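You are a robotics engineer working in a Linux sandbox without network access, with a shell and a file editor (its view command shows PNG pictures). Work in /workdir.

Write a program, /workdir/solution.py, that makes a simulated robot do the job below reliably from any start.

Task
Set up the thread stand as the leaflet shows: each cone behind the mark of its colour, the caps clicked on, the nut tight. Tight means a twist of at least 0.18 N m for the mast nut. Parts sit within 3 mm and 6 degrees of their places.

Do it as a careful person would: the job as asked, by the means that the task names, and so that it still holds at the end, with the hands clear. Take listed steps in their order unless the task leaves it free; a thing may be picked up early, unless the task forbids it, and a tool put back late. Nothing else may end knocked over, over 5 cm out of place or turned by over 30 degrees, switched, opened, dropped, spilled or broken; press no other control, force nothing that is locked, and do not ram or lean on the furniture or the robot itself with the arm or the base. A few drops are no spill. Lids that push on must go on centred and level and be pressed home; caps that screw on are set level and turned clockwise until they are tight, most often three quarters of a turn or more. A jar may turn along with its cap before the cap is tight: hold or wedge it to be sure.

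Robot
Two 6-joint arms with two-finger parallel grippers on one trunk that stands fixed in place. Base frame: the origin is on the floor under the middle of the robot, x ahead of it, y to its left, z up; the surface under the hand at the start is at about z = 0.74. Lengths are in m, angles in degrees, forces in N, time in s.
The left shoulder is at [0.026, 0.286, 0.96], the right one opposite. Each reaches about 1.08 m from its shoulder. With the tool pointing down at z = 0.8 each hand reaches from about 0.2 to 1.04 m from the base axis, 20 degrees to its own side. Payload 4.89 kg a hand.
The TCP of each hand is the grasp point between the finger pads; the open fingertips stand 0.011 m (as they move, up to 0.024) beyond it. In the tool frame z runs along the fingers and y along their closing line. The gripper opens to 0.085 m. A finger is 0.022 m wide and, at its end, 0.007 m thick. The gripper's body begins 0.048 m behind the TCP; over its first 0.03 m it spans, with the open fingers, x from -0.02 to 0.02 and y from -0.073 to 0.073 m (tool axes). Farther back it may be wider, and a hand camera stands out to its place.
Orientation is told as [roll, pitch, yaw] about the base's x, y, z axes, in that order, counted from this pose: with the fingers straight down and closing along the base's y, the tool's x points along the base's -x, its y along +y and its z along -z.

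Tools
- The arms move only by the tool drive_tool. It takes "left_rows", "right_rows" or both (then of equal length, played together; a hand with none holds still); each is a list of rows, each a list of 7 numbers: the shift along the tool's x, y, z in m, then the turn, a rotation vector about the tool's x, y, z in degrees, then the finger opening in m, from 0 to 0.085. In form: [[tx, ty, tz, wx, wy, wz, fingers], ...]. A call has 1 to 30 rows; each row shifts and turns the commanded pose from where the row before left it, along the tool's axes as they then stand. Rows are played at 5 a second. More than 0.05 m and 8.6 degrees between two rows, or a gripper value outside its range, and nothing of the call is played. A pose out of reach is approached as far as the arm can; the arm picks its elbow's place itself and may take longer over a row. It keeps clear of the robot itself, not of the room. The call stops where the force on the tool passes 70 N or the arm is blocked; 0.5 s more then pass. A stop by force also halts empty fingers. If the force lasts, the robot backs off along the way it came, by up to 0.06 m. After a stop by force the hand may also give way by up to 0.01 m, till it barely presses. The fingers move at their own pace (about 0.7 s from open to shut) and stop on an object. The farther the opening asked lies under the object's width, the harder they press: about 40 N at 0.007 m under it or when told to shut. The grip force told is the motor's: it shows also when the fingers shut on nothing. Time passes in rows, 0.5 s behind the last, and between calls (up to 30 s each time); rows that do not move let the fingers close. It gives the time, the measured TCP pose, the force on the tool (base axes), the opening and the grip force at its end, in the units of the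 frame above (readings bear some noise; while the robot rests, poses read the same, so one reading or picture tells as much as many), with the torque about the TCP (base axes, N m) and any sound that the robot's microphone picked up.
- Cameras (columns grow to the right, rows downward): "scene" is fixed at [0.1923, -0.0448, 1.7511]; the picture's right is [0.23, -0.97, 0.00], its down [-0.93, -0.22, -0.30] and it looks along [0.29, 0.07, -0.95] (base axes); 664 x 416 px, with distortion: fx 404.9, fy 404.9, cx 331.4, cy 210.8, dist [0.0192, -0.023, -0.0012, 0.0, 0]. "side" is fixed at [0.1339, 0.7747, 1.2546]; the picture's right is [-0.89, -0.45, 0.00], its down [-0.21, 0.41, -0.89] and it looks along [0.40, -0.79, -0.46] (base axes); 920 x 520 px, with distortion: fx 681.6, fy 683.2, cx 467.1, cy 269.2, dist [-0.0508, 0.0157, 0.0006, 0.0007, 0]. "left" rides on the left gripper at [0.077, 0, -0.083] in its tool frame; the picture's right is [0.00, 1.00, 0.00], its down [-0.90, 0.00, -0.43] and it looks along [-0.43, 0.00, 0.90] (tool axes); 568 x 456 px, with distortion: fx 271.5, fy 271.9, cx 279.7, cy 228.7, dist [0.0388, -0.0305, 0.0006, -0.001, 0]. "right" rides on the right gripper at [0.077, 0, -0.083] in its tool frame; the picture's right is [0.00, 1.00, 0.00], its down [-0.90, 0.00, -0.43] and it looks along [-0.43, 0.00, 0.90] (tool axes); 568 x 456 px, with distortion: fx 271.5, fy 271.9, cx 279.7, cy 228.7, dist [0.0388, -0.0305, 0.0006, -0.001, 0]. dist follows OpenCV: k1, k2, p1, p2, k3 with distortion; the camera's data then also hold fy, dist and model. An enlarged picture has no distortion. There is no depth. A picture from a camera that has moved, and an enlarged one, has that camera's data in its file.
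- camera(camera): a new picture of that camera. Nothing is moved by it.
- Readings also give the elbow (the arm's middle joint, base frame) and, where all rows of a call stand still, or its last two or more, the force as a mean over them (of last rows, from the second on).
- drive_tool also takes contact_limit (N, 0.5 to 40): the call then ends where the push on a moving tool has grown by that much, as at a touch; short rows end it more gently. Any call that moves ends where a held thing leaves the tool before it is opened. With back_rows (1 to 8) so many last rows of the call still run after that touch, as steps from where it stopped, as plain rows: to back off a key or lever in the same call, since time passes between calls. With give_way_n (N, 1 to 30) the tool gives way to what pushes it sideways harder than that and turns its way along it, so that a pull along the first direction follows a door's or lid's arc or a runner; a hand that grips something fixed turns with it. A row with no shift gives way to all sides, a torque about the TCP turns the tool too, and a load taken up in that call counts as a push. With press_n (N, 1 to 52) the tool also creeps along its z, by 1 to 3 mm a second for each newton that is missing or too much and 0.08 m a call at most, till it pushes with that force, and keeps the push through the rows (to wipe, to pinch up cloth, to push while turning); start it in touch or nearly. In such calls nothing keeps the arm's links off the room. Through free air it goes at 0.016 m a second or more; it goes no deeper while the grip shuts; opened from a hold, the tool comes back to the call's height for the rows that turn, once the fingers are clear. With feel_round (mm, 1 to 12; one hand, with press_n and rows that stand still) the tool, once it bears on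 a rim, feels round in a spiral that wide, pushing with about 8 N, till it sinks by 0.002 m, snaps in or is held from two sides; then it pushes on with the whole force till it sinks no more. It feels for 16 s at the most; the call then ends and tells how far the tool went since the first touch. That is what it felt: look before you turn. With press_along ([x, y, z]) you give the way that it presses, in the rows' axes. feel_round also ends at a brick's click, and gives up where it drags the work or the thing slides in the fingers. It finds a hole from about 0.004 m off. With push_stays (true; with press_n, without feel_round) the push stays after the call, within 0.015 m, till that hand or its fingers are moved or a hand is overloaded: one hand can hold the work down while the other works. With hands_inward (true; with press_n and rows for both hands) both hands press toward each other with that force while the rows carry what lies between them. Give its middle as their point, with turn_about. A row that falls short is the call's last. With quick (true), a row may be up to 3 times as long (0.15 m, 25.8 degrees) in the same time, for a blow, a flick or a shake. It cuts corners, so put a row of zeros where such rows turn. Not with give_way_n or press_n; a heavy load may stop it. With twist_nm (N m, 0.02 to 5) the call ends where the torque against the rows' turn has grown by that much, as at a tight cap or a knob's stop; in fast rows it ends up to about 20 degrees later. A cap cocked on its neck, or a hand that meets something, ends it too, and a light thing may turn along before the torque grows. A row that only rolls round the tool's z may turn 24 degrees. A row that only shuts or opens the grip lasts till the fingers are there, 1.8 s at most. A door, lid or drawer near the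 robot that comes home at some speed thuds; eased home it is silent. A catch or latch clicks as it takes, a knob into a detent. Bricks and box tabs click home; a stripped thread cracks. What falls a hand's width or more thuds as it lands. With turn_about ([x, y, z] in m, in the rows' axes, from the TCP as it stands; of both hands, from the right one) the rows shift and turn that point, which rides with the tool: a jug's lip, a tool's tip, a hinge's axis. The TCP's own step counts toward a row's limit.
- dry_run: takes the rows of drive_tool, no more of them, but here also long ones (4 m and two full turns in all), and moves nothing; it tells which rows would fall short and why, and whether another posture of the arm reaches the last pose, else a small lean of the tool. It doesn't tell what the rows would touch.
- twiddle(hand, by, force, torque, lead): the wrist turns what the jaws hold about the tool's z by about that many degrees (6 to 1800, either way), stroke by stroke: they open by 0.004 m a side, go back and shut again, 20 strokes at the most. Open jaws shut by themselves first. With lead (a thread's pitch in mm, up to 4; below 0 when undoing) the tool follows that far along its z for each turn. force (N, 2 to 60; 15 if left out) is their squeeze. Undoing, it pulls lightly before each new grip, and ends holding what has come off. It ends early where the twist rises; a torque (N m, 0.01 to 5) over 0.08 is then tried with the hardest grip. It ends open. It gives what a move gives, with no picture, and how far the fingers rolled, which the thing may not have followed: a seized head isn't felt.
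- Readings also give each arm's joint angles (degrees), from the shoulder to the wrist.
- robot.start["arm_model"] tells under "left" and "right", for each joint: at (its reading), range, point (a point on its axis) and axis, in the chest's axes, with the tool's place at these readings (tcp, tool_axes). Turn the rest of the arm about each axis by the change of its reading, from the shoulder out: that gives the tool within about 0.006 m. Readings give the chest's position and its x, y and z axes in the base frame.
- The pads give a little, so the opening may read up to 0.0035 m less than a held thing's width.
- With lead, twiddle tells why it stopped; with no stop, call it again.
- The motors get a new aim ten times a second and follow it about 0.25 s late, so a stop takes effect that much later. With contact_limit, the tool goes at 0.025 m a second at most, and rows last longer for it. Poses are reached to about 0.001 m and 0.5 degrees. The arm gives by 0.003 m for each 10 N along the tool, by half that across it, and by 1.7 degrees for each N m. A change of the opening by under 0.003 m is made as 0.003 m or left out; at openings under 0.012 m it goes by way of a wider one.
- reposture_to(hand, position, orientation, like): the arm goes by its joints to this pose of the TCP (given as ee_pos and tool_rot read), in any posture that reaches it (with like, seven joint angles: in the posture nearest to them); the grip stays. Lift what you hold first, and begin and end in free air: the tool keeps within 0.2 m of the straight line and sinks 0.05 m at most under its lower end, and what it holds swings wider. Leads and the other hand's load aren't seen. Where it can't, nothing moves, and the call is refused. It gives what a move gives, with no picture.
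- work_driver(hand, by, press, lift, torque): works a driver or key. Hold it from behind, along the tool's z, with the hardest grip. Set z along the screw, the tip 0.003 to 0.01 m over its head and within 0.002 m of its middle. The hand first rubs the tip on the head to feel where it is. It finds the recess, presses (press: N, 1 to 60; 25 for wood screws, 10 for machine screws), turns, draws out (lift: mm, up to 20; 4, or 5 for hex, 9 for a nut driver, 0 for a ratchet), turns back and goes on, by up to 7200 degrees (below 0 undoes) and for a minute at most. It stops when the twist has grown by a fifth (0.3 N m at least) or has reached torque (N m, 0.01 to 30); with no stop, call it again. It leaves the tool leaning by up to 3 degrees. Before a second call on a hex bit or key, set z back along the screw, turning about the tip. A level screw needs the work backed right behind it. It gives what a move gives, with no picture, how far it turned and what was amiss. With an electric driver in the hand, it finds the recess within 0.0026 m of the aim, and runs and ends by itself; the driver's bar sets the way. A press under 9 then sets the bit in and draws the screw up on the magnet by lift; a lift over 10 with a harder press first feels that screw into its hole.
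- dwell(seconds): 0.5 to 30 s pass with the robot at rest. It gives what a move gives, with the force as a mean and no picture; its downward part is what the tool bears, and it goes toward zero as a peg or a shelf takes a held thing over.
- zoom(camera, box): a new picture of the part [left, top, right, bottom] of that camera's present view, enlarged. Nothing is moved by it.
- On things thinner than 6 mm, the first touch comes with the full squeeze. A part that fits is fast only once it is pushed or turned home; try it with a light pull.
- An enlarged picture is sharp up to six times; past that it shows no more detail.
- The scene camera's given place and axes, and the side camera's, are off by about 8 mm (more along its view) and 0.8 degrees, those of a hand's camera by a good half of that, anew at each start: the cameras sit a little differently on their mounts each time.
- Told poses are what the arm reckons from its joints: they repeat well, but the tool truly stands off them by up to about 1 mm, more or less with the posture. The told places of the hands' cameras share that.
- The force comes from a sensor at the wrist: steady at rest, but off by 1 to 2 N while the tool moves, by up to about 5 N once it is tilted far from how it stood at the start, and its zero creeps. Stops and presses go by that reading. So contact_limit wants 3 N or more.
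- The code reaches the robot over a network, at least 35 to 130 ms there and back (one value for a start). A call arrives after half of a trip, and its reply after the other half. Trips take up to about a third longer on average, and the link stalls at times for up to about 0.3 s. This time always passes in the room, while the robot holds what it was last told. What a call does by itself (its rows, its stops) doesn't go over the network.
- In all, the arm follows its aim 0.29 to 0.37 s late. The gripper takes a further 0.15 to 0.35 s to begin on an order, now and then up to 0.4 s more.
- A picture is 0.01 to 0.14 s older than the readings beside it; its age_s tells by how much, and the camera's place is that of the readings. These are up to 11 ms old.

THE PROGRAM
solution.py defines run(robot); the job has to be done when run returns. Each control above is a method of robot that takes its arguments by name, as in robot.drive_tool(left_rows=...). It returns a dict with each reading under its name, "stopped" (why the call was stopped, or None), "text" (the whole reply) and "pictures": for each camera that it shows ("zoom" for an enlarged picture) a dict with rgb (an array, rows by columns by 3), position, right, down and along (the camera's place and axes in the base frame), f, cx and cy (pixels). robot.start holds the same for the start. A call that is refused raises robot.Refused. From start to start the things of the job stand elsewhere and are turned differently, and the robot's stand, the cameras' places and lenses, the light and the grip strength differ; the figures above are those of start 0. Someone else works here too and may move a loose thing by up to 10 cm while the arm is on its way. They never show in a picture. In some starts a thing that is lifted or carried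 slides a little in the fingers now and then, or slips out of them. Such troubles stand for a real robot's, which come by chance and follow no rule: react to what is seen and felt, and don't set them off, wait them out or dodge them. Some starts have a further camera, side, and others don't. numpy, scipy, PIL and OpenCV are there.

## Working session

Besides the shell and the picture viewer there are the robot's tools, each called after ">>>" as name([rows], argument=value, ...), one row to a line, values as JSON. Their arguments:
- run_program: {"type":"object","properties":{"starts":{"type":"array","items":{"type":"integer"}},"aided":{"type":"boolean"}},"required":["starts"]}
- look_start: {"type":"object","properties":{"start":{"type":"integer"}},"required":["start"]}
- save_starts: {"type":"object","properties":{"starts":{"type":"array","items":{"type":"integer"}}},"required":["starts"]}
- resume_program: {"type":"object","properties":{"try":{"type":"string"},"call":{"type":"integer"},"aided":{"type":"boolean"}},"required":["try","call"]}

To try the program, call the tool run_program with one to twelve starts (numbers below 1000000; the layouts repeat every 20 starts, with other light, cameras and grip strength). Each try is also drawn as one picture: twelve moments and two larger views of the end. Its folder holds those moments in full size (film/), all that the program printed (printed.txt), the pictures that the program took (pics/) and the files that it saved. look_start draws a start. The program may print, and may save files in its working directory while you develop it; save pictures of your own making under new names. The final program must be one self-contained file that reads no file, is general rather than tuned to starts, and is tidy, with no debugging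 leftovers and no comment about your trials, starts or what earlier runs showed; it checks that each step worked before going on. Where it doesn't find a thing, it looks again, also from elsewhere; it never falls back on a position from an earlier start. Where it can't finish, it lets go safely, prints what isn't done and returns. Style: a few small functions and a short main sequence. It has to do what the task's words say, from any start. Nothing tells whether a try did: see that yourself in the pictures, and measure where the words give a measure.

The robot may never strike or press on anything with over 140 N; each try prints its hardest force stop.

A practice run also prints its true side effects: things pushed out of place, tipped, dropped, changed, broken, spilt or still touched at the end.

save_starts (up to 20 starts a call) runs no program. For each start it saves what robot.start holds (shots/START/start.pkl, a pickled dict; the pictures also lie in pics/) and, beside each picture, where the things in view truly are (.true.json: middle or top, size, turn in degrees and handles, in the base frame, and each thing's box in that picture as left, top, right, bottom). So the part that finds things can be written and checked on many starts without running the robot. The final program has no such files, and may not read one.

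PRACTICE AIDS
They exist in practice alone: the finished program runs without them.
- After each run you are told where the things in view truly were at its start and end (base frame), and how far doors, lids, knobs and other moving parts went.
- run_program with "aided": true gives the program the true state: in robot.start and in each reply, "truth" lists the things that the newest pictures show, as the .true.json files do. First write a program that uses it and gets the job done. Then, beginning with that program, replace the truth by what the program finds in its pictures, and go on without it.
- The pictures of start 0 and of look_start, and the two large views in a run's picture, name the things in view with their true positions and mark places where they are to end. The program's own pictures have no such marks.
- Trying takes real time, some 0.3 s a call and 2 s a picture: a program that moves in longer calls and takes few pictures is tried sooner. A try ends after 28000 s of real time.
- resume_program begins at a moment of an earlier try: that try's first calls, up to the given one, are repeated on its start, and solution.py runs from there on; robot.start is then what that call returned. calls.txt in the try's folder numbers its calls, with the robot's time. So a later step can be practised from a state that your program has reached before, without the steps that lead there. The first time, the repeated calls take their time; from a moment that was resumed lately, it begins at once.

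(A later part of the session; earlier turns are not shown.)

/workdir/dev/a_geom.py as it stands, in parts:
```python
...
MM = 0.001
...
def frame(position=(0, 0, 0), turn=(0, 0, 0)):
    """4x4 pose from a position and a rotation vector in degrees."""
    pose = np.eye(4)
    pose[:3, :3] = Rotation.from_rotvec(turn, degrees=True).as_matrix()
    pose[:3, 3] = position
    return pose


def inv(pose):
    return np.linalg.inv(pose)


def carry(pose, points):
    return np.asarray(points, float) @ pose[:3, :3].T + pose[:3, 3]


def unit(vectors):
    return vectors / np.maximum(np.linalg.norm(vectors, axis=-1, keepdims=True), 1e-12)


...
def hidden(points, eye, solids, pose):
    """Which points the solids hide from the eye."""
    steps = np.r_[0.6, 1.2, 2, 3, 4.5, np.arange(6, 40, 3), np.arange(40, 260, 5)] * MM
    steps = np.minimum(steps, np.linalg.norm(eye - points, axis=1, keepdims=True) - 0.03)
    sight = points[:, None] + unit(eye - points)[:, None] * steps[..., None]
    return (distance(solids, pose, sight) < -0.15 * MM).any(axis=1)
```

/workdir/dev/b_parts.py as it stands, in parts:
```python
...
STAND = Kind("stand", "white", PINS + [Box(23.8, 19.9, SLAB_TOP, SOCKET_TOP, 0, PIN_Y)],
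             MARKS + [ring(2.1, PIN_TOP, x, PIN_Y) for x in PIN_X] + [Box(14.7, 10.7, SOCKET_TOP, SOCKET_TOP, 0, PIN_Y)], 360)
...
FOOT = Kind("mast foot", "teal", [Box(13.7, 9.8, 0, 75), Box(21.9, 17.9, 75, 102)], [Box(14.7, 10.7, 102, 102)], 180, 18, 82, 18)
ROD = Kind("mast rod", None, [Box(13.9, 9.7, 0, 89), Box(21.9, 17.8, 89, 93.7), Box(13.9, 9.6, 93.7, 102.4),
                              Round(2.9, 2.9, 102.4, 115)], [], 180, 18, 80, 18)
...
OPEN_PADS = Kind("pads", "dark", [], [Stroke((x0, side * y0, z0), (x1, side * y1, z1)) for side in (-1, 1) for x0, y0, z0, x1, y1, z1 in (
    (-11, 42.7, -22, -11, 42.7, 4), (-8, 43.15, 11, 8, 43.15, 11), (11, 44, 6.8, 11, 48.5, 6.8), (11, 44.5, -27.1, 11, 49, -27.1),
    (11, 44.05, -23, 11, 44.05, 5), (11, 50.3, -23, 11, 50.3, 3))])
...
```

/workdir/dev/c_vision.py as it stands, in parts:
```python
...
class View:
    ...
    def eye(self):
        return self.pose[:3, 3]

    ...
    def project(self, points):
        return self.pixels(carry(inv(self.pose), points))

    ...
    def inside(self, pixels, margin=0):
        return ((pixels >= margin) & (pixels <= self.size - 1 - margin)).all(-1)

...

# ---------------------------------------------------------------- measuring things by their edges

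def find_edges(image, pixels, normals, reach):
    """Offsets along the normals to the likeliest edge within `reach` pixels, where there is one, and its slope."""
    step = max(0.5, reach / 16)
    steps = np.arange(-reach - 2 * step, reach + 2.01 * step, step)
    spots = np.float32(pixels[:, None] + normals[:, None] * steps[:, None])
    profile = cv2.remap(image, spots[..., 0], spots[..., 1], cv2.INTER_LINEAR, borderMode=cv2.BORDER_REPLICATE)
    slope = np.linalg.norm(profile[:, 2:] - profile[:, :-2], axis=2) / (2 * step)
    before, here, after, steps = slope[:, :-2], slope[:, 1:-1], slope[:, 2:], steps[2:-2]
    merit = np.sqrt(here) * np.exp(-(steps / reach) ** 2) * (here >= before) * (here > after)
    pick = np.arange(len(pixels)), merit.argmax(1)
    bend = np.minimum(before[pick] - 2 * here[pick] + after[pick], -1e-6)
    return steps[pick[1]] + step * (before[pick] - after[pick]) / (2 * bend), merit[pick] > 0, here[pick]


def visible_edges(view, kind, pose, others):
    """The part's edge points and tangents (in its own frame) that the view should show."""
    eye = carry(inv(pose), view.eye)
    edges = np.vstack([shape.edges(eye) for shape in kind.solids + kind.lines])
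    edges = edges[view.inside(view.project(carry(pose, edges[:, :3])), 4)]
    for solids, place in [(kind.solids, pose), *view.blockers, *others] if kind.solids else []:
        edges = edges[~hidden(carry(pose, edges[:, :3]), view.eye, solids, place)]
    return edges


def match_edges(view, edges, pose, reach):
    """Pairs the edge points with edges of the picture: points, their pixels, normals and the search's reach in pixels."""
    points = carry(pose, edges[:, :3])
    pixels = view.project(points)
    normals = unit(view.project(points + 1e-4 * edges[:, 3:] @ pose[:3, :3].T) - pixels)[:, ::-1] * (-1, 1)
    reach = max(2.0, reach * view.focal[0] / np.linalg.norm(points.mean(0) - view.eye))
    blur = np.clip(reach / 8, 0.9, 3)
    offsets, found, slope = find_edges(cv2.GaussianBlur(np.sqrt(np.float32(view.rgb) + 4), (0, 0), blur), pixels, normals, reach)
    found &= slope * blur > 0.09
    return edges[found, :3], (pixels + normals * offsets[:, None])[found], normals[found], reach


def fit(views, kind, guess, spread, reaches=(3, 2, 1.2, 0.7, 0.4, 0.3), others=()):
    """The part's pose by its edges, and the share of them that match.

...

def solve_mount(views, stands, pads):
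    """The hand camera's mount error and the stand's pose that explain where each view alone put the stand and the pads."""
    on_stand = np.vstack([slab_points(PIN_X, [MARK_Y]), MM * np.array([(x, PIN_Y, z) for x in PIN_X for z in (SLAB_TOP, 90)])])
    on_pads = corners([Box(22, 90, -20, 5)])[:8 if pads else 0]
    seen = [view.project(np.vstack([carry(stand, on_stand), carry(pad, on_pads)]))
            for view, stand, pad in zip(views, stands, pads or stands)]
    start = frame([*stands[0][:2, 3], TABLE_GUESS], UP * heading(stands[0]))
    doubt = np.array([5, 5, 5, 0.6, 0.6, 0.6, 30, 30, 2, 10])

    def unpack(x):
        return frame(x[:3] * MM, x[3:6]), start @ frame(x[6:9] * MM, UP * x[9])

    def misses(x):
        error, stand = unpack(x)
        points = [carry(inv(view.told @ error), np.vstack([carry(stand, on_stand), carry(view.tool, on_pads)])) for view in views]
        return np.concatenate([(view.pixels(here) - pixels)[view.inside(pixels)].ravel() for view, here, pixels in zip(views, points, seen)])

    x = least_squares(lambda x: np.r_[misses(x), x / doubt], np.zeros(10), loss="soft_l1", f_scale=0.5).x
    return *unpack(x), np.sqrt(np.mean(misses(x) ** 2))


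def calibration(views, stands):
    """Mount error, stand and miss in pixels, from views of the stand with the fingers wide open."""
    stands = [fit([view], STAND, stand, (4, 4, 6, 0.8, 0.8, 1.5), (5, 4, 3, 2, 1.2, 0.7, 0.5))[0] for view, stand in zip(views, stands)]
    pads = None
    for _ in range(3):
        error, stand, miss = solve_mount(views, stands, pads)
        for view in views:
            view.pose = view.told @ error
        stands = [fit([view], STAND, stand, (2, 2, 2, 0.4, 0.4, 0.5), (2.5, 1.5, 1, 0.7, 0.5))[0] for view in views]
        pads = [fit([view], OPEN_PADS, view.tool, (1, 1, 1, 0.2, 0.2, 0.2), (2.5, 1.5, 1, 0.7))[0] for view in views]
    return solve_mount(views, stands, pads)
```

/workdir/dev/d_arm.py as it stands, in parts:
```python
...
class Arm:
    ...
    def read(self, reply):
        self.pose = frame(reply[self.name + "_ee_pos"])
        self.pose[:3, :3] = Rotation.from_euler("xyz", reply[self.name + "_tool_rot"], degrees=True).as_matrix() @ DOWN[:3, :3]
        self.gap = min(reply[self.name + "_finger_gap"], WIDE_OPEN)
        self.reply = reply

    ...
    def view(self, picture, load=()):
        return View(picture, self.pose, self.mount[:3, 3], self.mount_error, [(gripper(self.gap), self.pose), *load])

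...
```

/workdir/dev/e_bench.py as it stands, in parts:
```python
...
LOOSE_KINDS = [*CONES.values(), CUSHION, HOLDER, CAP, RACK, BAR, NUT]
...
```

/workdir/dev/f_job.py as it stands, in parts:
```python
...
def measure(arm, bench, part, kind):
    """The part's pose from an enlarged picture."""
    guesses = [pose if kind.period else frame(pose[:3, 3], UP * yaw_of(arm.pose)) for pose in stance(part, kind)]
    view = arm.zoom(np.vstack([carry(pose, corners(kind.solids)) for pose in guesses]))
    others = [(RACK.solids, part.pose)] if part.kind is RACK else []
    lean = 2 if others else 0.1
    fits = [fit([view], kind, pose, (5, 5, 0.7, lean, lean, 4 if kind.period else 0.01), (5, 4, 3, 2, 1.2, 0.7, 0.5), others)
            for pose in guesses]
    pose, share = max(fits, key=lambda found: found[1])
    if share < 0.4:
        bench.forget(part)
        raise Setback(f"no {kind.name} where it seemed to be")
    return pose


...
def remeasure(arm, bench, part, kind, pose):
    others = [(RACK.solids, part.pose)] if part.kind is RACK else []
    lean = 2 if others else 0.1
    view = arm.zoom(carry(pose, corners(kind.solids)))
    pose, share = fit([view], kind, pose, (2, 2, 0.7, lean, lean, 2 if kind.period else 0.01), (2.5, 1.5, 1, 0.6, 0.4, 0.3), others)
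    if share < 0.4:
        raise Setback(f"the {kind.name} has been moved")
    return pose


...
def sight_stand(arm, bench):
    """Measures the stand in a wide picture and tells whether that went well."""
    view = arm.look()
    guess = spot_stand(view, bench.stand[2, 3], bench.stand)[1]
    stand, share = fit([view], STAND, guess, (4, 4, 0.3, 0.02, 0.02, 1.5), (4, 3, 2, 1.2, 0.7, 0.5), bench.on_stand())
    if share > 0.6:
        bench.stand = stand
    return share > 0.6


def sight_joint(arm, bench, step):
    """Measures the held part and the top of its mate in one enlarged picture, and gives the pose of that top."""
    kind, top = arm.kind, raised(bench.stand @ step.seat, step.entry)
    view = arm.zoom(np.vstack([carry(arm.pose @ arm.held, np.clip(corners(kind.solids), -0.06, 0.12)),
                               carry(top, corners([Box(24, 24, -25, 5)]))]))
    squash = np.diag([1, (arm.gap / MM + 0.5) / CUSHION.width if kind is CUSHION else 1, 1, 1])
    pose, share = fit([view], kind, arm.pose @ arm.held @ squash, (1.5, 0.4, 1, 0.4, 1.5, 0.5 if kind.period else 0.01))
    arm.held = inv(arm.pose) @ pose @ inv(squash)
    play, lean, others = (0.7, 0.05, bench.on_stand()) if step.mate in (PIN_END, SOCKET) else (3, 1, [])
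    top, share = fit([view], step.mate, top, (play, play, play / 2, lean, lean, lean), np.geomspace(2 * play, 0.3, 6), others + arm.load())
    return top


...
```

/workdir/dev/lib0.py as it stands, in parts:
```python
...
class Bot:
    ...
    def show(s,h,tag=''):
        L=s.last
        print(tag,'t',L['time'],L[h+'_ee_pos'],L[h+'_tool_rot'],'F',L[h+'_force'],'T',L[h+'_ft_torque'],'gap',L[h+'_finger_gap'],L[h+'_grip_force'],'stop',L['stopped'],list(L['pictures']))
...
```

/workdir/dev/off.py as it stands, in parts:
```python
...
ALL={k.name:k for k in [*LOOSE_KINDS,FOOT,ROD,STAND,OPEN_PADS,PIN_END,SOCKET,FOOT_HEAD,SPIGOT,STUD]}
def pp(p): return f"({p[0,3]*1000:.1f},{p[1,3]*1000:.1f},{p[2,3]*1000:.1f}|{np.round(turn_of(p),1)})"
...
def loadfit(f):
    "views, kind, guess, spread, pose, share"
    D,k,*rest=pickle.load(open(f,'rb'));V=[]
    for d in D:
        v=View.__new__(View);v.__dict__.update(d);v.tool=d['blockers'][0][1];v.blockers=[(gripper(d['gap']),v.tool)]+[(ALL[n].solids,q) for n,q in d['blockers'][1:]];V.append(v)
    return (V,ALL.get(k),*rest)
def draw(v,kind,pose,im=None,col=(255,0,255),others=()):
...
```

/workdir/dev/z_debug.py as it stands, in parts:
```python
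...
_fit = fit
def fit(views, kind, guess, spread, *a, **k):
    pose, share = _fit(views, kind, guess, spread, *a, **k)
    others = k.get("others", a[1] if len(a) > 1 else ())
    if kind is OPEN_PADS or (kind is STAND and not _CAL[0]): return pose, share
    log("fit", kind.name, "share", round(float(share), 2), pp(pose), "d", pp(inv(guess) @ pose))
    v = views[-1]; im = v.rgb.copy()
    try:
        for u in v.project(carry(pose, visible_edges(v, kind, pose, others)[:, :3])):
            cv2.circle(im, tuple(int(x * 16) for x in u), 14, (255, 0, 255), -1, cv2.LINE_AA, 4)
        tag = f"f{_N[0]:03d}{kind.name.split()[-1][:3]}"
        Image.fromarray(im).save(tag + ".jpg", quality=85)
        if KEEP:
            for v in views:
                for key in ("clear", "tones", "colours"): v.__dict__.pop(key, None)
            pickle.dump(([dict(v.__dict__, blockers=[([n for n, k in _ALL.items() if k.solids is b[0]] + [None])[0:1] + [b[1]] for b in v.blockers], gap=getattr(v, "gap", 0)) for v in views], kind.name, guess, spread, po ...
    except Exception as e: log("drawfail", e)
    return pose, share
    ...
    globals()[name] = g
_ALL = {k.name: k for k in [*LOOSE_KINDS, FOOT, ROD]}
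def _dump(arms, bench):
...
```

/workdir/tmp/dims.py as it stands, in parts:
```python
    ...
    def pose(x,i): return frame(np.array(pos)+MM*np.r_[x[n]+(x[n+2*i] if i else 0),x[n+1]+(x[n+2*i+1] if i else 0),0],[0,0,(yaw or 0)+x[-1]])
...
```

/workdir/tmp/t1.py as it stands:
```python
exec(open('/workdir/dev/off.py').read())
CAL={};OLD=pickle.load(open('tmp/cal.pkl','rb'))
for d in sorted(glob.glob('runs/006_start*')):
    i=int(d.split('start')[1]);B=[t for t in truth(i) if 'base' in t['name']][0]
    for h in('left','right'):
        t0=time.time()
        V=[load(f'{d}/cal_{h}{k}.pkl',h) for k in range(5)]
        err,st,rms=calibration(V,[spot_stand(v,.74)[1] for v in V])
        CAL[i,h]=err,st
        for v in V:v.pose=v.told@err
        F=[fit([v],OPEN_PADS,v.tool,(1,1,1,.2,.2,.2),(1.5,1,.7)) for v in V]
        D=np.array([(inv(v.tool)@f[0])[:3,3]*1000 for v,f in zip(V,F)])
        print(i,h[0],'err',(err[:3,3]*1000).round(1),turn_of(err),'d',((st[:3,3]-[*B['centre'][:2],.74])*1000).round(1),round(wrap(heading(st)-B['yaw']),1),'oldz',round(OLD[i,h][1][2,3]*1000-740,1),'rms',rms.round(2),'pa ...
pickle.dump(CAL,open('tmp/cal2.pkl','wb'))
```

View /workdir/tmp/a.png

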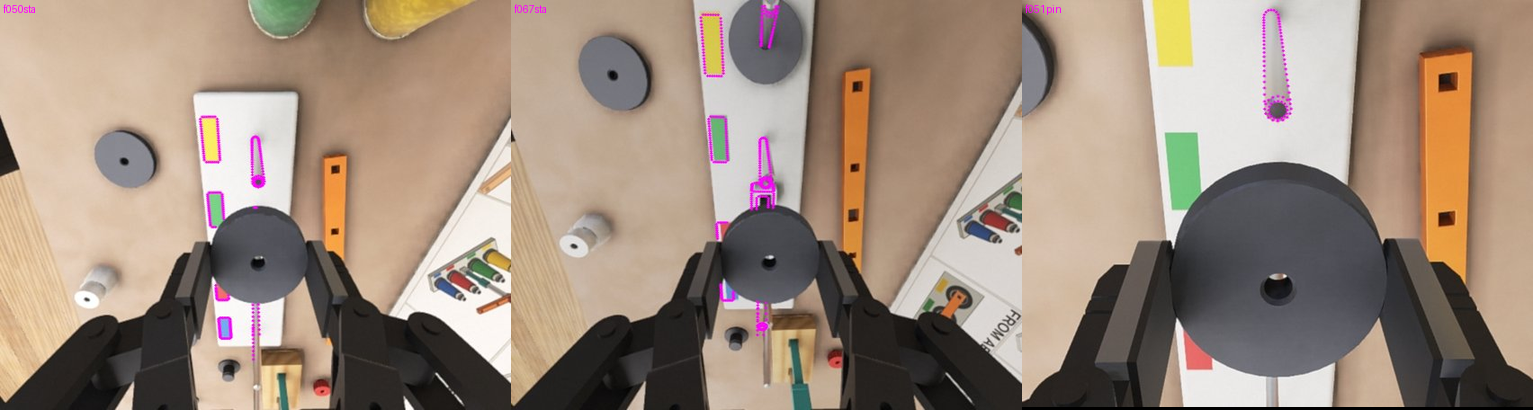

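```bash
cd /workdir && cp dev/c_vision.py tmp/c_old.py && python3 - <<'EOF'
p='/workdir/dev/c_vision.py'; s=open(p).read()
a=s.index("# ---------------------------------------------------------------- measuring things by their edges");b=s.index("def solve_mount")
s=s[:a]+'''# ---------------------------------------------------------------- measuring things by their edges

def visible_edges(view, kind, pose, others):
    """The part's edge points and tangents (in its own frame) that the view should show."""
    edges = np.vstack([shape.edges(carry(inv(pose), view.eye)) for shape in kind.solids + kind.lines])
    edges = edges[view.inside(view.project(carry(pose, edges[:, :3])), 4)]
    for solids, place in [(kind.solids, pose), *view.blockers, *others] if kind.solids else []:
        edges = edges[~hidden(carry(pose, edges[:, :3]), view.eye, solids, place)]
    return edges


def edge_pixels(view, edges, pose):
    """Where the edge points fall in the picture, their normals there, and how many pixels a millimetre spans."""
    points = carry(pose, edges[:, :3])
    pixels = view.project(points)
    normals = unit(view.project(points + 1e-4 * edges[:, 3:] @ pose[:3, :3].T) - pixels)[:, ::-1] * (-1, 1)
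    return pixels, normals, MM * view.focal[0] / np.linalg.norm(points.mean(0) - view.eye)


def contrast(view, pixels, normals, blur):
    """How sharply the picture changes along the normals, at the given blur."""
    image = cv2.GaussianBlur(np.sqrt(np.float32(view.rgb) + 4), (0, 0), blur)
    ahead, behind = (cv2.remap(image, np.float32(pixels + side * blur / 2 * normals), None, cv2.INTER_LINEAR,
                               borderMode=cv2.BORDER_REPLICATE) for side in (1, -1))
    return np.linalg.norm(ahead - behind, axis=2)


def match_edges(view, edges, pose, reach):
    """Pairs the edge points with the picture's edges within `reach` mm: points, pixels, normals and the reach in pixels."""
    pixels, normals, scale = edge_pixels(view, edges, pose)
    reach = max(2.0, reach * scale)
    steps = np.linspace(-1.1, 1.1, 23) * reach
    slope = contrast(view, pixels + normals * steps[:, None, None], normals, np.clip(reach / 8, 0.9, 3))
    before, here, after = slope[:-2], slope[1:-1], slope[2:]
    merit = np.sqrt(here) * np.exp(-(steps[1:-1, None] / reach) ** 2) * (here >= before) * (here > after) * (here > 0.09)
    best = merit.argmax(0), np.arange(len(pixels))
    bend = np.minimum(before[best] - 2 * here[best] + after[best], -1e-6)
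    offsets = steps[1 + best[0]] + 0.1 * reach * (before[best] - after[best]) / (2 * bend)
    found = merit[best] > 0
    return edges[found, :3], (pixels + normals * offsets[:, None])[found], normals[found], reach


def fit(view, kind, guess, spread, others=()):
    """The part's pose by its edges, and the share of them that match.

    `spread` is the doubt in the guess along and about the part's axes (mm, degrees)."""
    def pose_at(change):
        return guess @ frame(change[:3] * spread[:3] * MM, change[3:] * spread[3:])

    def slopes(measure):
        return np.stack([(measure(change + step) - measure(change)) / 0.01 for step in np.eye(6) * 0.01], -1)

    change, draw = np.zeros(6), np.random.default_rng(0)
    for width, blur in ((1.2, 0.7), (0.4, 0.4)):
        edges = visible_edges(view, kind, pose_at(change), others)
        if len(edges) < 16:
            return guess, 0
        pixels, normals, scale = edge_pixels(view, edges, pose_at(change))
        trials = np.vstack([np.zeros(6), draw.normal(0, width, (900, 6))])
        moves = np.moveaxis(slopes(lambda at: view.project(carry(pose_at(at), edges[:, :3]))) @ trials.T, -1, 0)
        merit = np.sqrt(contrast(view, pixels + moves, normals, max(blur * scale, 1))).mean(1)
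        change = change + trials[np.argmax(merit * (1 - 0.004 * ((change + trials) ** 2).sum(1)))]
    edges = visible_edges(view, kind, pose_at(change), others)
    for reach in (1.6, 1.2, 0.8, 0.5, 0.4):
        points, pixels, normals, limit = match_edges(view, edges, pose_at(change), reach) if len(edges) else [[]] * 4
        if len(points) < 12:
            return guess, 0

        def misses(at):
            return ((view.project(carry(pose_at(at), points)) - pixels) * normals).sum(1) / limit

        slope = slopes(misses)
        for _ in range(4):
            miss = misses(change)
            weighted = slope.T * (600 / len(miss) / (1 + (3 * miss) ** 2) ** 2)
            change = change - np.linalg.solve(weighted @ slope + np.eye(6), weighted @ miss + change)
    return pose_at(change), (np.abs(misses(change)) < 0.5).sum() / len(edges)


'''+s[b:]
s=s.replace("fit([view], STAND, stand, (4, 4, 6, 0.8, 0.8, 1.5), (5, 4, 3, 2, 1.2, 0.7, 0.5))","fit(view, STAND, stand, (3, 3, 5, 0.8, 0.8, 1))")
s=s.replace("fit([view], STAND, stand, (2, 2, 2, 0.4, 0.4, 0.5), (2.5, 1.5, 1, 0.7, 0.5))","fit(view, STAND, stand, (1, 1, 1, 0.3, 0.3, 0.4))")
s=s.replace("fit([view], OPEN_PADS, view.tool, (1, 1, 1, 0.2, 0.2, 0.2), (2.5, 1.5, 1, 0.7))","fit(view, OPEN_PADS, view.tool, (1, 1, 1, 0.2, 0.2, 0.2))")
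open(p,'w').write(s)
p='/workdir/dev/f_job.py'; s=open(p).read()
s=s.replace("fit([view], ","fit(view, ")
for x in ["(5, 4, 3, 2, 1.2, 0.7, 0.5), ","(2.5, 1.5, 1, 0.6, 0.4, 0.3), ","(4, 3, 2, 1.2, 0.7, 0.5), ","np.geomspace(2 * play, 0.3, 6), "]: s=s.replace(x,"")
s=s.replace("(4, 4, 0.3, 0.02, 0.02, 1.5)","(3, 3, 0.3, 0.02, 0.02, 1.2)")
open(p,'w').write(s)
p='/workdir/dev/z_debug.py'; s=open(p).read()
s=s.replace("def fit(views, kind, guess, spread, *a, **k):\n    pose, share = _fit(views,","def fit(view, kind, guess, spread, *a, **k):\n    views = [view]; pose, share = _fit(view,")
s=s.replace("a[1] if len(a) > 1 else ()","a[0] if a else ()")
s=s.replace("kind.name, guess, spread, pose, share)","kind.name, guess, spread, pose, share, [([n for n, k in _ALL.items() if k.solids is o[0]][0], o[1]) for o in others])")
s=s.replace("[*LOOSE_KINDS, FOOT, ROD]","[*LOOSE_KINDS, FOOT, ROD, STAND]")
open(p,'w').write(s)
p='/workdir/dev/off.py'; s=open(p).read()
s=s.replace("    return (V,ALL.get(k),*rest)","    oth=[(ALL[n].solids,q) for n,q in rest[4]] if len(rest)>4 else []\n    return (V[-1],ALL.get(k),*rest[:4],oth)")
open(p,'w').write(s)
EOF
sed -i 's/fit(\[v\],OPEN_PADS,v.tool,(1,1,1,.2,.2,.2),(1.5,1,.7))/fit(v,OPEN_PADS,v.tool,(1,1,1,.2,.2,.2))/' tmp/t1.py; python3 tmp/t1.py | cut -c1-5,45-140
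cat > tmp/t9.py <<'EOF'
exec(open('/workdir/dev/off.py').read())
import sys
rng=np.random.default_rng(1)
for f in sys.argv[1:]:
    v,K,g,sp,p,sh,oth=loadfit(f);sp=np.array(sp,float)
    if K is STAND: sp=np.array((3,3,.3,.02,.02,1.2))
    t=time.time();p0,s0=fit(v,K,g,sp,oth);t=time.time()-t
    R=[]
    for k in range(12):
        c=rng.normal(0,1,6)*sp;q,s=fit(v,K,p0@frame(c[:3]*MM,c[3:]),sp,oth);R.append((np.linalg.norm(q[:3,3]-p0[:3,3])*1000,s))
    R=np.array(R);print(f[-22:],round(sh,2),'->',round(s0,2),pp(p0),f'{t:.2f}s','err',R[:,0].round(1),'minshare',R[:,1].min().round(2))
EOF
python3 tmp/t9.py runs/011_start0/f0{43,45,50,51,57,67}*.pkl runs/010_start0/f{146,166,205}.pkl
```

```text
20 l  [ 1.1 -0.1  0.7] -0.4 oldz 2.1 rms 0.15 pads [-0.01 -0.01  0.03] [0.07 0.06 0.07] 0.78 3.3
20 r ] d [0.5 0.3 0.5] -0.3 oldz 0.2 rms 0.15 pads [ 0.02  0.   -0.01] [0.05 0.06 0.04] 0.82 3.3
21 l  [-0.1 -0.8  0.2] -0.1 oldz 0.3 rms 0.16 pads [ 0.01  0.   -0.  ] [0.04 0.06 0.05] 0.87 3.3
21 r ] d [0.3 0.4 0.8] 0.1 oldz 0.6 rms 0.15 pads [ 0.01 -0.    0.01] [0.03 0.08 0.05] 0.82 3.3
23 l  [-0.1 -0.4 -0. ] 0.2 oldz 0.4 rms 0.16 pads [ 0.01 -0.   -0.01] [0.05 0.06 0.06] 0.83 3.3
23 r ] d [-0.4 -0.2  0.5] 0.5 oldz 0.7 rms 0.17 pads [0.01 0.01 0.01] [0.06 0.06 0.06] 0.82 3.2
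26 l .53] d [0.1 0.1 0.5] 0.5 oldz -0.2 rms 0.24 pads [-0.01  0.03  0.  ] [0.03 0.18 0.06] 0.82 3.3
26 r ] d [-0.5  0.2  0.3] 0.4 oldz 0.5 rms 0.22 pads [ 0.02 -0.    0.  ] [0.05 0.15 0.05] 0.81 3.3
28 l ] d [-0.3  0.1 -0.1] -0.2 oldz -0.4 rms 0.18 pads [ 0.02 -0.01  0.  ] [0.08 0.07 0.06] 0.82 3.1
28 r ] d [-0.3 -0.   0.1] -0.2 oldz 0.4 rms 0.18 pads [ 0.02  0.01 -0.  ] [0.04 0.09 0.05] 0.82 3.0
30 l ] d [-0.4 -0.9 -0.6] -0.4 oldz 0.1 rms 0.18 pads [ 0.03 -0.01 -0.01] [0.05 0.07 0.06] 0.78 3.0
30 r  [-1.1 -0.3 -0.3] -0.4 oldz 1.1 rms 0.27 pads [ 0.05 -0.   -0.02] [0.06 0.12 0.08] 0.86 3.1
32 l ] d [0.3 0.6 0.6] -0.3 oldz 0.3 rms 0.23 pads [ 0.01  0.   -0.01] [0.1  0.09 0.07] 0.8 3.1
32 r ] d [0.1 1.  0.4] -0.3 oldz -1.7 rms 0.26 pads [ 0.05 -0.   -0.  ] [0.1  0.1  0.09] 0.83 3.2
33 l  [ 1.  -0.1  0.7] -0.3 oldz 0.9 rms 0.34 pads [ 0.04  0.   -0.  ] [0.15 0.16 0.09] 0.87 3.2
33 r ] d [0.6 0.3 0.3] -0.2 oldz 0.5 rms 0.33 pads [ 0.02 -0.03 -0.01] [0.14 0.16 0.09] 0.8 3.2
35 l  [ 0.2  0.7 -0. ] -0.3 oldz -0.6 rms 0.15 pads [ 0.02 -0.01 -0.01] [0.02 0.08 0.02] 0.85 3.3
35 r  [-0.2  0.4  0. ] -0.3 oldz -0.3 rms 0.16 pads [0.01 0.   0.  ] [0.02 0.09 0.03] 0.83 3.6
36 l  [-1.  -0.1 -0.3] 0.5 oldz -0.2 rms 0.29 pads [ 0.   -0.    0.01] [0.07 0.17 0.05] 0.84 3.3
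36 r ] d [-0.8 -0.6  0.1] 0.5 oldz -0.9 rms 0.24 pads [ 0.03  0.01 -0.03] [0.06 0.14 0.05] 0.82 3.2
37 l ] d [-0.3  0.5 -0.6] -0.2 oldz -0.4 rms 0.23 pads [0.   0.01 0.  ] [0.09 0.11 0.09] 0.8 3.3
37 r  [ 0.9  0.4 -0.4] 0.1 oldz -1.0 rms 0.26 pads [ 0.   -0.01 -0.  ] [0.08 0.09 0.1 ] 0.79 3.3
39 l  [-0.3 -0.6 -0.1] 0.0 oldz -0.6 rms 0.19 pads [ 0.01 -0.01 -0.01] [0.08 0.04 0.1 ] 0.83 3.2
39 r ] d [-0.  -0.4 -0.1] -0.1 oldz 0.1 rms 0.25 pads [-0.    0.    0.01] [0.11 0.06 0.1 ] 0.85 3.4
011_start0/f043cus.pkl 0.88 -> 0.95 (506.9,141.8,741.1|[ 0. -0. 30.]) 0.10s err [0.2 0.2 0.1 0.2 0.1 0.1 0.1 0.1 0.2 0.2 0.  0. ] minshare 0.93
011_start0/f045cus.pkl 0.9 -> 0.95 (507.0,141.6,741.2|[ 0. -0. 30.]) 0.08s err [0.  0.1 0.  0.1 0.1 0.  0.  0.1 0.1 0.  0.  0. ] minshare 0.94
011_start0/f050sta.pkl 0.94 -> 0.96 (608.8,-43.3,740.3|[  0.    0.  -88.3]) 0.16s err [0.1 0.3 0.6 0.2 0.  0.2 0.3 0.5 0.1 0.5 0.4 0.1] minshare 0.95
011_start0/f051cus.pkl 0.84 -> 0.87 (614.0,44.4,873.1|[ -0.2   0.2 -88.4]) 0.07s err [0.1 0.2 0.  0.3 0.1 0.1 0.1 0.2 0.  1.  0.2 0.1] minshare 0.75
011_start0/f051pin.pkl 0.9 -> 0.91 (613.2,78.9,862.2|[  0.   -0.  -88.3]) 0.04s err [0.2 0.3 0.2 0.  0.  0.1 0.3 0.  0.7 0.1 0.  0.2] minshare 0.91
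011_start0/f057cus.pkl 0.8 -> 0.83 (613.0,78.8,754.6|[ -0.1  -0.2 -88.3]) 0.08s err [0.  0.4 0.1 0.1 0.  0.1 0.3 0.  0.4 1.8 0.  0.2] minshare 0.5
011_start0/f067sta.pkl 0.36 -> 0.9 (608.6,-43.3,740.4|[  0.    0.  -88.2]) 0.17s err [0.  0.1 0.1 0.1 0.1 0.1 0.2 0.1 0.3 0.1 0.1 0.2] minshare 0.85
ns/010_start0/f146.pkl 0.37 -> 0.68 (603.7,-42.2,741.5|[ -0.    0.  -86.8]) 0.13s err [0.2 0.5 0.3 0.7 0.3 0.2 0.3 0.1 0.3 0.6 0.5 0.2] minshare 0.66
ns/010_start0/f166.pkl 0.43 -> 0.67 (603.0,-42.9,741.0|[ -0.    0.  -87.2]) 0.13s err [0.4 0.4 1.  0.3 0.6 0.4 0.1 0.5 0.2 0.6 0.6 0.4] minshare 0.65
ns/010_start0/f205.pkl 0.45 -> 0.6 (603.6,-41.1,741.0|[ -0.    0.  -86.9]) 0.14s err [1.4 1.7 1.8 2.5 7.1 0.5 1.7 1.1 1.7 6.7 5.5 1.7] minshare 0.59
```

```bash
cd /workdir/dev; wc -l *.py *.sh; cat a_geom.py b_parts.py
```

```text
  168 a_geom.py
   64 b_parts.py
  334 c_vision.py
  121 d_arm.py
   31 e1.py
   34 e2.py
   20 e3.py
   15 e4.py
  113 e_bench.py
  217 f_job.py
   46 lib0.py
   27 off.py
   43 v0.py
   96 z_debug.py
    9 build.sh
    3 exp.sh
    4 lg.sh
 1345 total
import itertools
from collections import namedtuple
from functools import cached_property

import cv2
import numpy as np
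from scipy.optimize import least_squares
from scipy.spatial.transform import Rotation

MM = 0.001
UP = np.array([0.0, 0.0, 1.0])


# ---------------------------------------------------------------- frames

def frame(position=(0, 0, 0), turn=(0, 0, 0)):
    """4x4 pose from a position and a rotation vector in degrees."""
    pose = np.eye(4)
    pose[:3, :3] = Rotation.from_rotvec(turn, degrees=True).as_matrix()
    pose[:3, 3] = position
    return pose


def inv(pose):
    return np.linalg.inv(pose)


def carry(pose, points):
    return np.asarray(points, float) @ pose[:3, :3].T + pose[:3, 3]


def unit(vectors):
    return vectors / np.maximum(np.linalg.norm(vectors, axis=-1, keepdims=True), 1e-12)


def turn_of(pose):
    return Rotation.from_matrix(pose[:3, :3]).as_rotvec(degrees=True)


def heading(pose):
    return np.degrees(np.arctan2(pose[1, 0], pose[0, 0]))


def tilt(pose):
    return np.degrees(np.arccos(np.clip(pose[2, 2], -1, 1)))


def wrap(angle, period=360):
    return (angle + period / 2) % period - period / 2


def apart(a, b):
    """Level distance of two poses."""
    return np.linalg.norm(a[:2, 3] - b[:2, 3])


def shifted(pose, shift):
    return frame(shift) @ pose


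def raised(pose, height):
    return shifted(pose, UP * height)


def turned(pose, turn):
    """The pose turned on the spot, about base axes."""
    return shifted(frame(turn=turn) @ shifted(pose, -pose[:3, 3]), pose[:3, 3])


# ---------------------------------------------------------------- shapes (given in mm, kept in m)

def circle(x, y, radius, z, count=36):
    """Points of a level circle, with their tangents."""
    a = np.arange(count) * 2 * np.pi / count
    return np.c_[x + radius * np.cos(a), y + radius * np.sin(a), z + 0 * a, -np.sin(a), np.cos(a), 0 * a]


def line(a, b):
    """Points of a straight edge, with their tangents."""
    a, b = np.array(a, float), np.array(b, float)
    count = int(np.clip(np.linalg.norm(b - a) / (2 * MM), 4, 20))
    steps = np.arange(1, count + 1) / (count + 1)
    return np.c_[a + np.outer(steps, b - a), np.tile(unit(b - a), (count, 1))]


class Round:
    """An upright cylinder or cone frustum."""

    def __init__(self, low_radius, top_radius, low, top, x=0, y=0):
        self.r0, self.r1, self.z0, self.z1, self.x, self.y = MM * np.array([low_radius, top_radius, low, top, x, y])

    def corners(self):
        return self.rims()[:, :3]

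    def rims(self):
        ends = {(self.r0, self.z0), (self.r1, self.z1)}
        return np.vstack([circle(self.x, self.y, r, z, int(np.clip(r / MM * 4, 16, 48))) for r, z in ends])

    def edges(self, eye):
        if self.z1 - self.z0 < 4 * MM:
            return self.rims()
        slope = (self.r1 - self.r0) / (self.z1 - self.z0)
        dx, dy = eye[0] - self.x, eye[1] - self.y
        cos = (self.r0 + slope * (eye[2] - self.z0)) / max(np.hypot(dx, dy), 1e-9)
        flanks = np.arctan2(dy, dx) + np.arccos(cos) * np.array([-1, 1]) if abs(cos) < 1 else []
        return np.vstack([self.rims()] + [line(*[(self.x + r * np.cos(a), self.y + r * np.sin(a), z)
                                                 for r, z in ((self.r0, self.z0), (self.r1, self.z1))]) for a in flanks])

    def distance(self, p):
        radius = np.interp(p[..., 2], [self.z0, self.z1], [self.r0, self.r1])
        return outside(np.hypot(p[..., 0] - self.x, p[..., 1] - self.y) - radius,
                       np.maximum(self.z0 - p[..., 2], p[..., 2] - self.z1))


class Box:
    """An upright box; with no height, a rectangle."""

    def __init__(self, length, width, low, top, x=0, y=0):
        self.middle = MM * np.array([x, y, (low + top) / 2])
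        self.half = MM * np.array([length, width, top - low]) / 2

    def corners(self):
        return self.middle + self.half * np.array(list(itertools.product((-1, 1), repeat=3)))

    def edges(self, eye):
        c = self.corners()
        pairs = {(i, i | bit) for i in range(8) for bit in (1, 2, 4) if not i & bit}
        return np.vstack([line(c[i], c[j]) for i, j in sorted(pairs) if self.half[2] > 0 or not (i | j) & 1])

    def distance(self, p):
        return outside(*np.moveaxis(np.abs(p - self.middle) - self.half, -1, 0))


class Stroke:
    """A single straight edge."""

    def __init__(self, start, end):
        self.points = line(MM * np.array(start), MM * np.array(end))

    def edges(self, eye):
        return self.points


def outside(*overshoots):
    """Signed distance from how far a point lies beyond each pair of faces."""
    beyond = np.array(overshoots)
    return np.linalg.norm(np.maximum(beyond, 0), axis=0) + np.minimum(beyond.max(axis=0), 0)


def ring(radius, z, x=0, y=0):
    return Round(radius, radius, z, z, x, y)


def corners(solids):
    return np.vstack([solid.corners() for solid in solids])


def distance(solids, pose, points):
    local = carry(inv(pose), points)
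    return np.min([solid.distance(local) for solid in solids] + [np.ones(local.shape[:-1])], axis=0)


def hidden(points, eye, solids, pose):
    """Which points the solids hide from the eye."""
    steps = np.r_[0.6, 1.2, 2, 3, 4.5, np.arange(6, 40, 3), np.arange(40, 260, 5)] * MM
    steps = np.minimum(steps, np.linalg.norm(eye - points, axis=1, keepdims=True) - 0.03)
    sight = points[:, None] + unit(eye - points)[:, None] * steps[..., None]
    return (distance(solids, pose, sight) < -0.15 * MM).any(axis=1)


# ---------------------------------------------------------------- the parts, the stand and the gripper

# solids: the body, standing on the origin; lines: holes and prints that show as edges; period: the turn that maps it
# onto itself (0 if round); width: across the grip; tips: height of the fingertips on it; squeeze: opening under width;
# blank: those of its solids that lack its colour.
Kind = namedtuple("Kind", "name colour solids lines period width tips squeeze blank", defaults=(0, 0, 0, 0, ()))

TABLE_GUESS = 0.74
SLAB_TOP, SOCKET_TOP, PIN_TOP = 14, 35, 122
PIN_X, PIN_Y, MARK_Y = (-122, -52, 52, 122), 8, -32
THREAD_COLOURS = ("yellow", "green", "red", "blue")

PINS = [Round(3, 3, SLAB_TOP, PIN_TOP - 0.9, x, PIN_Y) for x in PIN_X]
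MARKS = [Box(39.4, 14.5, SLAB_TOP, SLAB_TOP, x, MARK_Y) for x in PIN_X]
SLAB = Box(320, 88, 0, SLAB_TOP)
STAND = Kind("stand", "white", PINS + [Box(23.8, 19.9, SLAB_TOP, SOCKET_TOP, 0, PIN_Y)],
             MARKS + [ring(2.1, PIN_TOP, x, PIN_Y) for x in PIN_X] + [Box(14.7, 10.7, SOCKET_TOP, SOCKET_TOP, 0, PIN_Y)], 360)
CUSHION = Kind("cushion", "dark", [Round(27, 27, 0, 8.4), Round(27, 26.4, 8.4, 9)], [ring(4.6, 9), ring(3.5, 7.9)], 0, 54, 2, 10)
HOLDER = Kind("holder", "white", [Round(17.6, 15.4, 0, 22.5), Round(13, 13, 22.5, 36)], [ring(4.5, 36), ring(3.5, 35)], 0, 26, 24, 6)
TUBE = Round(15.1, 15.1, 78.5, 85)
CONES = {colour: Kind(colour + " cone", colour, [Round(26.5, 26.5, 0, 5), Round(26.4, 18.5, 5, 78.5), TUBE],
                      [ring(10.5, 85)], 0, 40, 65, 7, [TUBE]) for colour in THREAD_COLOURS}
CAP = Kind("cap", "dark", [Round(17, 17, 0, 2.4), Round(8.3, 8.3, 2.4, 18), Round(8.3, 7.5, 18, 18.8)], [], 0, 17, 4.5, 17)
FOOT = Kind("mast foot", "teal", [Box(13.7, 9.8, 0, 75), Box(21.9, 17.9, 75, 102)], [Box(14.7, 10.7, 102, 102)], 180, 18, 82, 18)
ROD = Kind("mast rod", None, [Box(13.9, 9.7, 0, 89), Box(21.9, 17.8, 89, 93.7), Box(13.9, 9.6, 93.7, 102.4),
                              Round(2.9, 2.9, 102.4, 115)], [], 180, 18, 80, 18)
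BAR = Kind("guide bar", "orange", [Box(267.6, 19.8, 0, 10)],
           [Box(14.9, 10.9, 10, 10)] + [Box(8.1, 8.1, 10, 10, x) for x in PIN_X], 180, 20, 1.5, 20)
NUT = Kind("nut", "red", [Round(13, 13, 0, 12)], [ring(3.4, 12)], 0, 26, 2.5, 26)
PIN_END = Kind("pin", None, [Round(3, 3, SLAB_TOP - PIN_TOP, -0.9)], [ring(2.1, 0)])
SOCKET = Kind("socket", None, [Box(23.8, 19.9, -21, 0)], [Box(14.7, 10.7, 0, 0)], 180)
FOOT_HEAD = Kind("foot's head", None, [Box(21.9, 17.9, -27, 0)], [Box(14.7, 10.7, 0, 0)], 180)
SPIGOT = Kind("spigot", None, [Box(21.9, 17.8, -13.4, -8.7), Box(13.9, 9.6, -8.7, 0), Round(2.9, 2.9, 0, 12.6)], [], 180)
STUD = Kind("stud", None, [Round(2.9, 2.9, -12.6, 0), Box(267.6, 19.8, -21.3, -11.3)], [Box(14.9, 10.9, -11.3, -11.3)], 180)
RACK = Kind("rack", "wood", [Box(110, 56, 0, 24)], [], 180)
RACK_FLOOR, RACK_HOLE = 4, 30
LEAFLET, LEAFLET_LEAN = Box(120, 420, 0, 297, 60), frame(turn=(0, 30, 0))
OPEN_PADS = Kind("pads", "dark", [], [Stroke((x0, side * y0, z0), (x1, side * y1, z1)) for side in (-1, 1) for x0, y0, z0, x1, y1, z1 in (
    (-11, 42.7, -22, -11, 42.7, 4), (-8, 43.15, 11, 8, 43.15, 11), (11, 44, 6.8, 11, 48.5, 6.8), (11, 44.5, -27.1, 11, 49, -27.1),
    (11, 44.05, -23, 11, 44.05, 5), (11, 50.3, -23, 11, 50.3, 3))])
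PALM = 47 * MM


def fingertip(opening):
    """How far the fingertips stand beyond the TCP: they swing on a 57 mm link."""
    return np.sqrt(0.05715 ** 2 - (opening / 2 - 0.0051) ** 2) - 0.0322


def gripper(opening):
    """The gripper's solids in the tool frame."""
    tip, half = fingertip(opening) / MM, opening / 2 / MM
    fingers = [Box(length, width, tip - back, tip - front, 0, side * (half + offset)) for side in (-1, 1)
               for length, width, back, front, offset in ((22, 7, 38, 0, 3.5), (22, 7, 45, 6, 10), (28, 32, 60, 42, 16))]
    return fingers + [Box(39, 2 * max(half + 32, 67), -100, tip - 58), Round(40, 40, -200, -95), Round(62, 62, -320, -190),
                      Box(70, 30, -130, -86, 65), Box(24, 36, -125, -79, -46)]


def sole(opening):
    """Points on the gripper's faces that lead the way down."""
    grid = MM * np.mgrid[-60:101:4, -80:81:4].reshape(2, -1).T
    faces = [(solid, np.c_[grid, np.full(len(grid), solid.corners()[:, 2].max())]) for solid in gripper(opening)]
    return np.vstack([face[solid.distance(face) < MM] for solid, face in faces] + [solid.corners() for solid, _ in faces])
```

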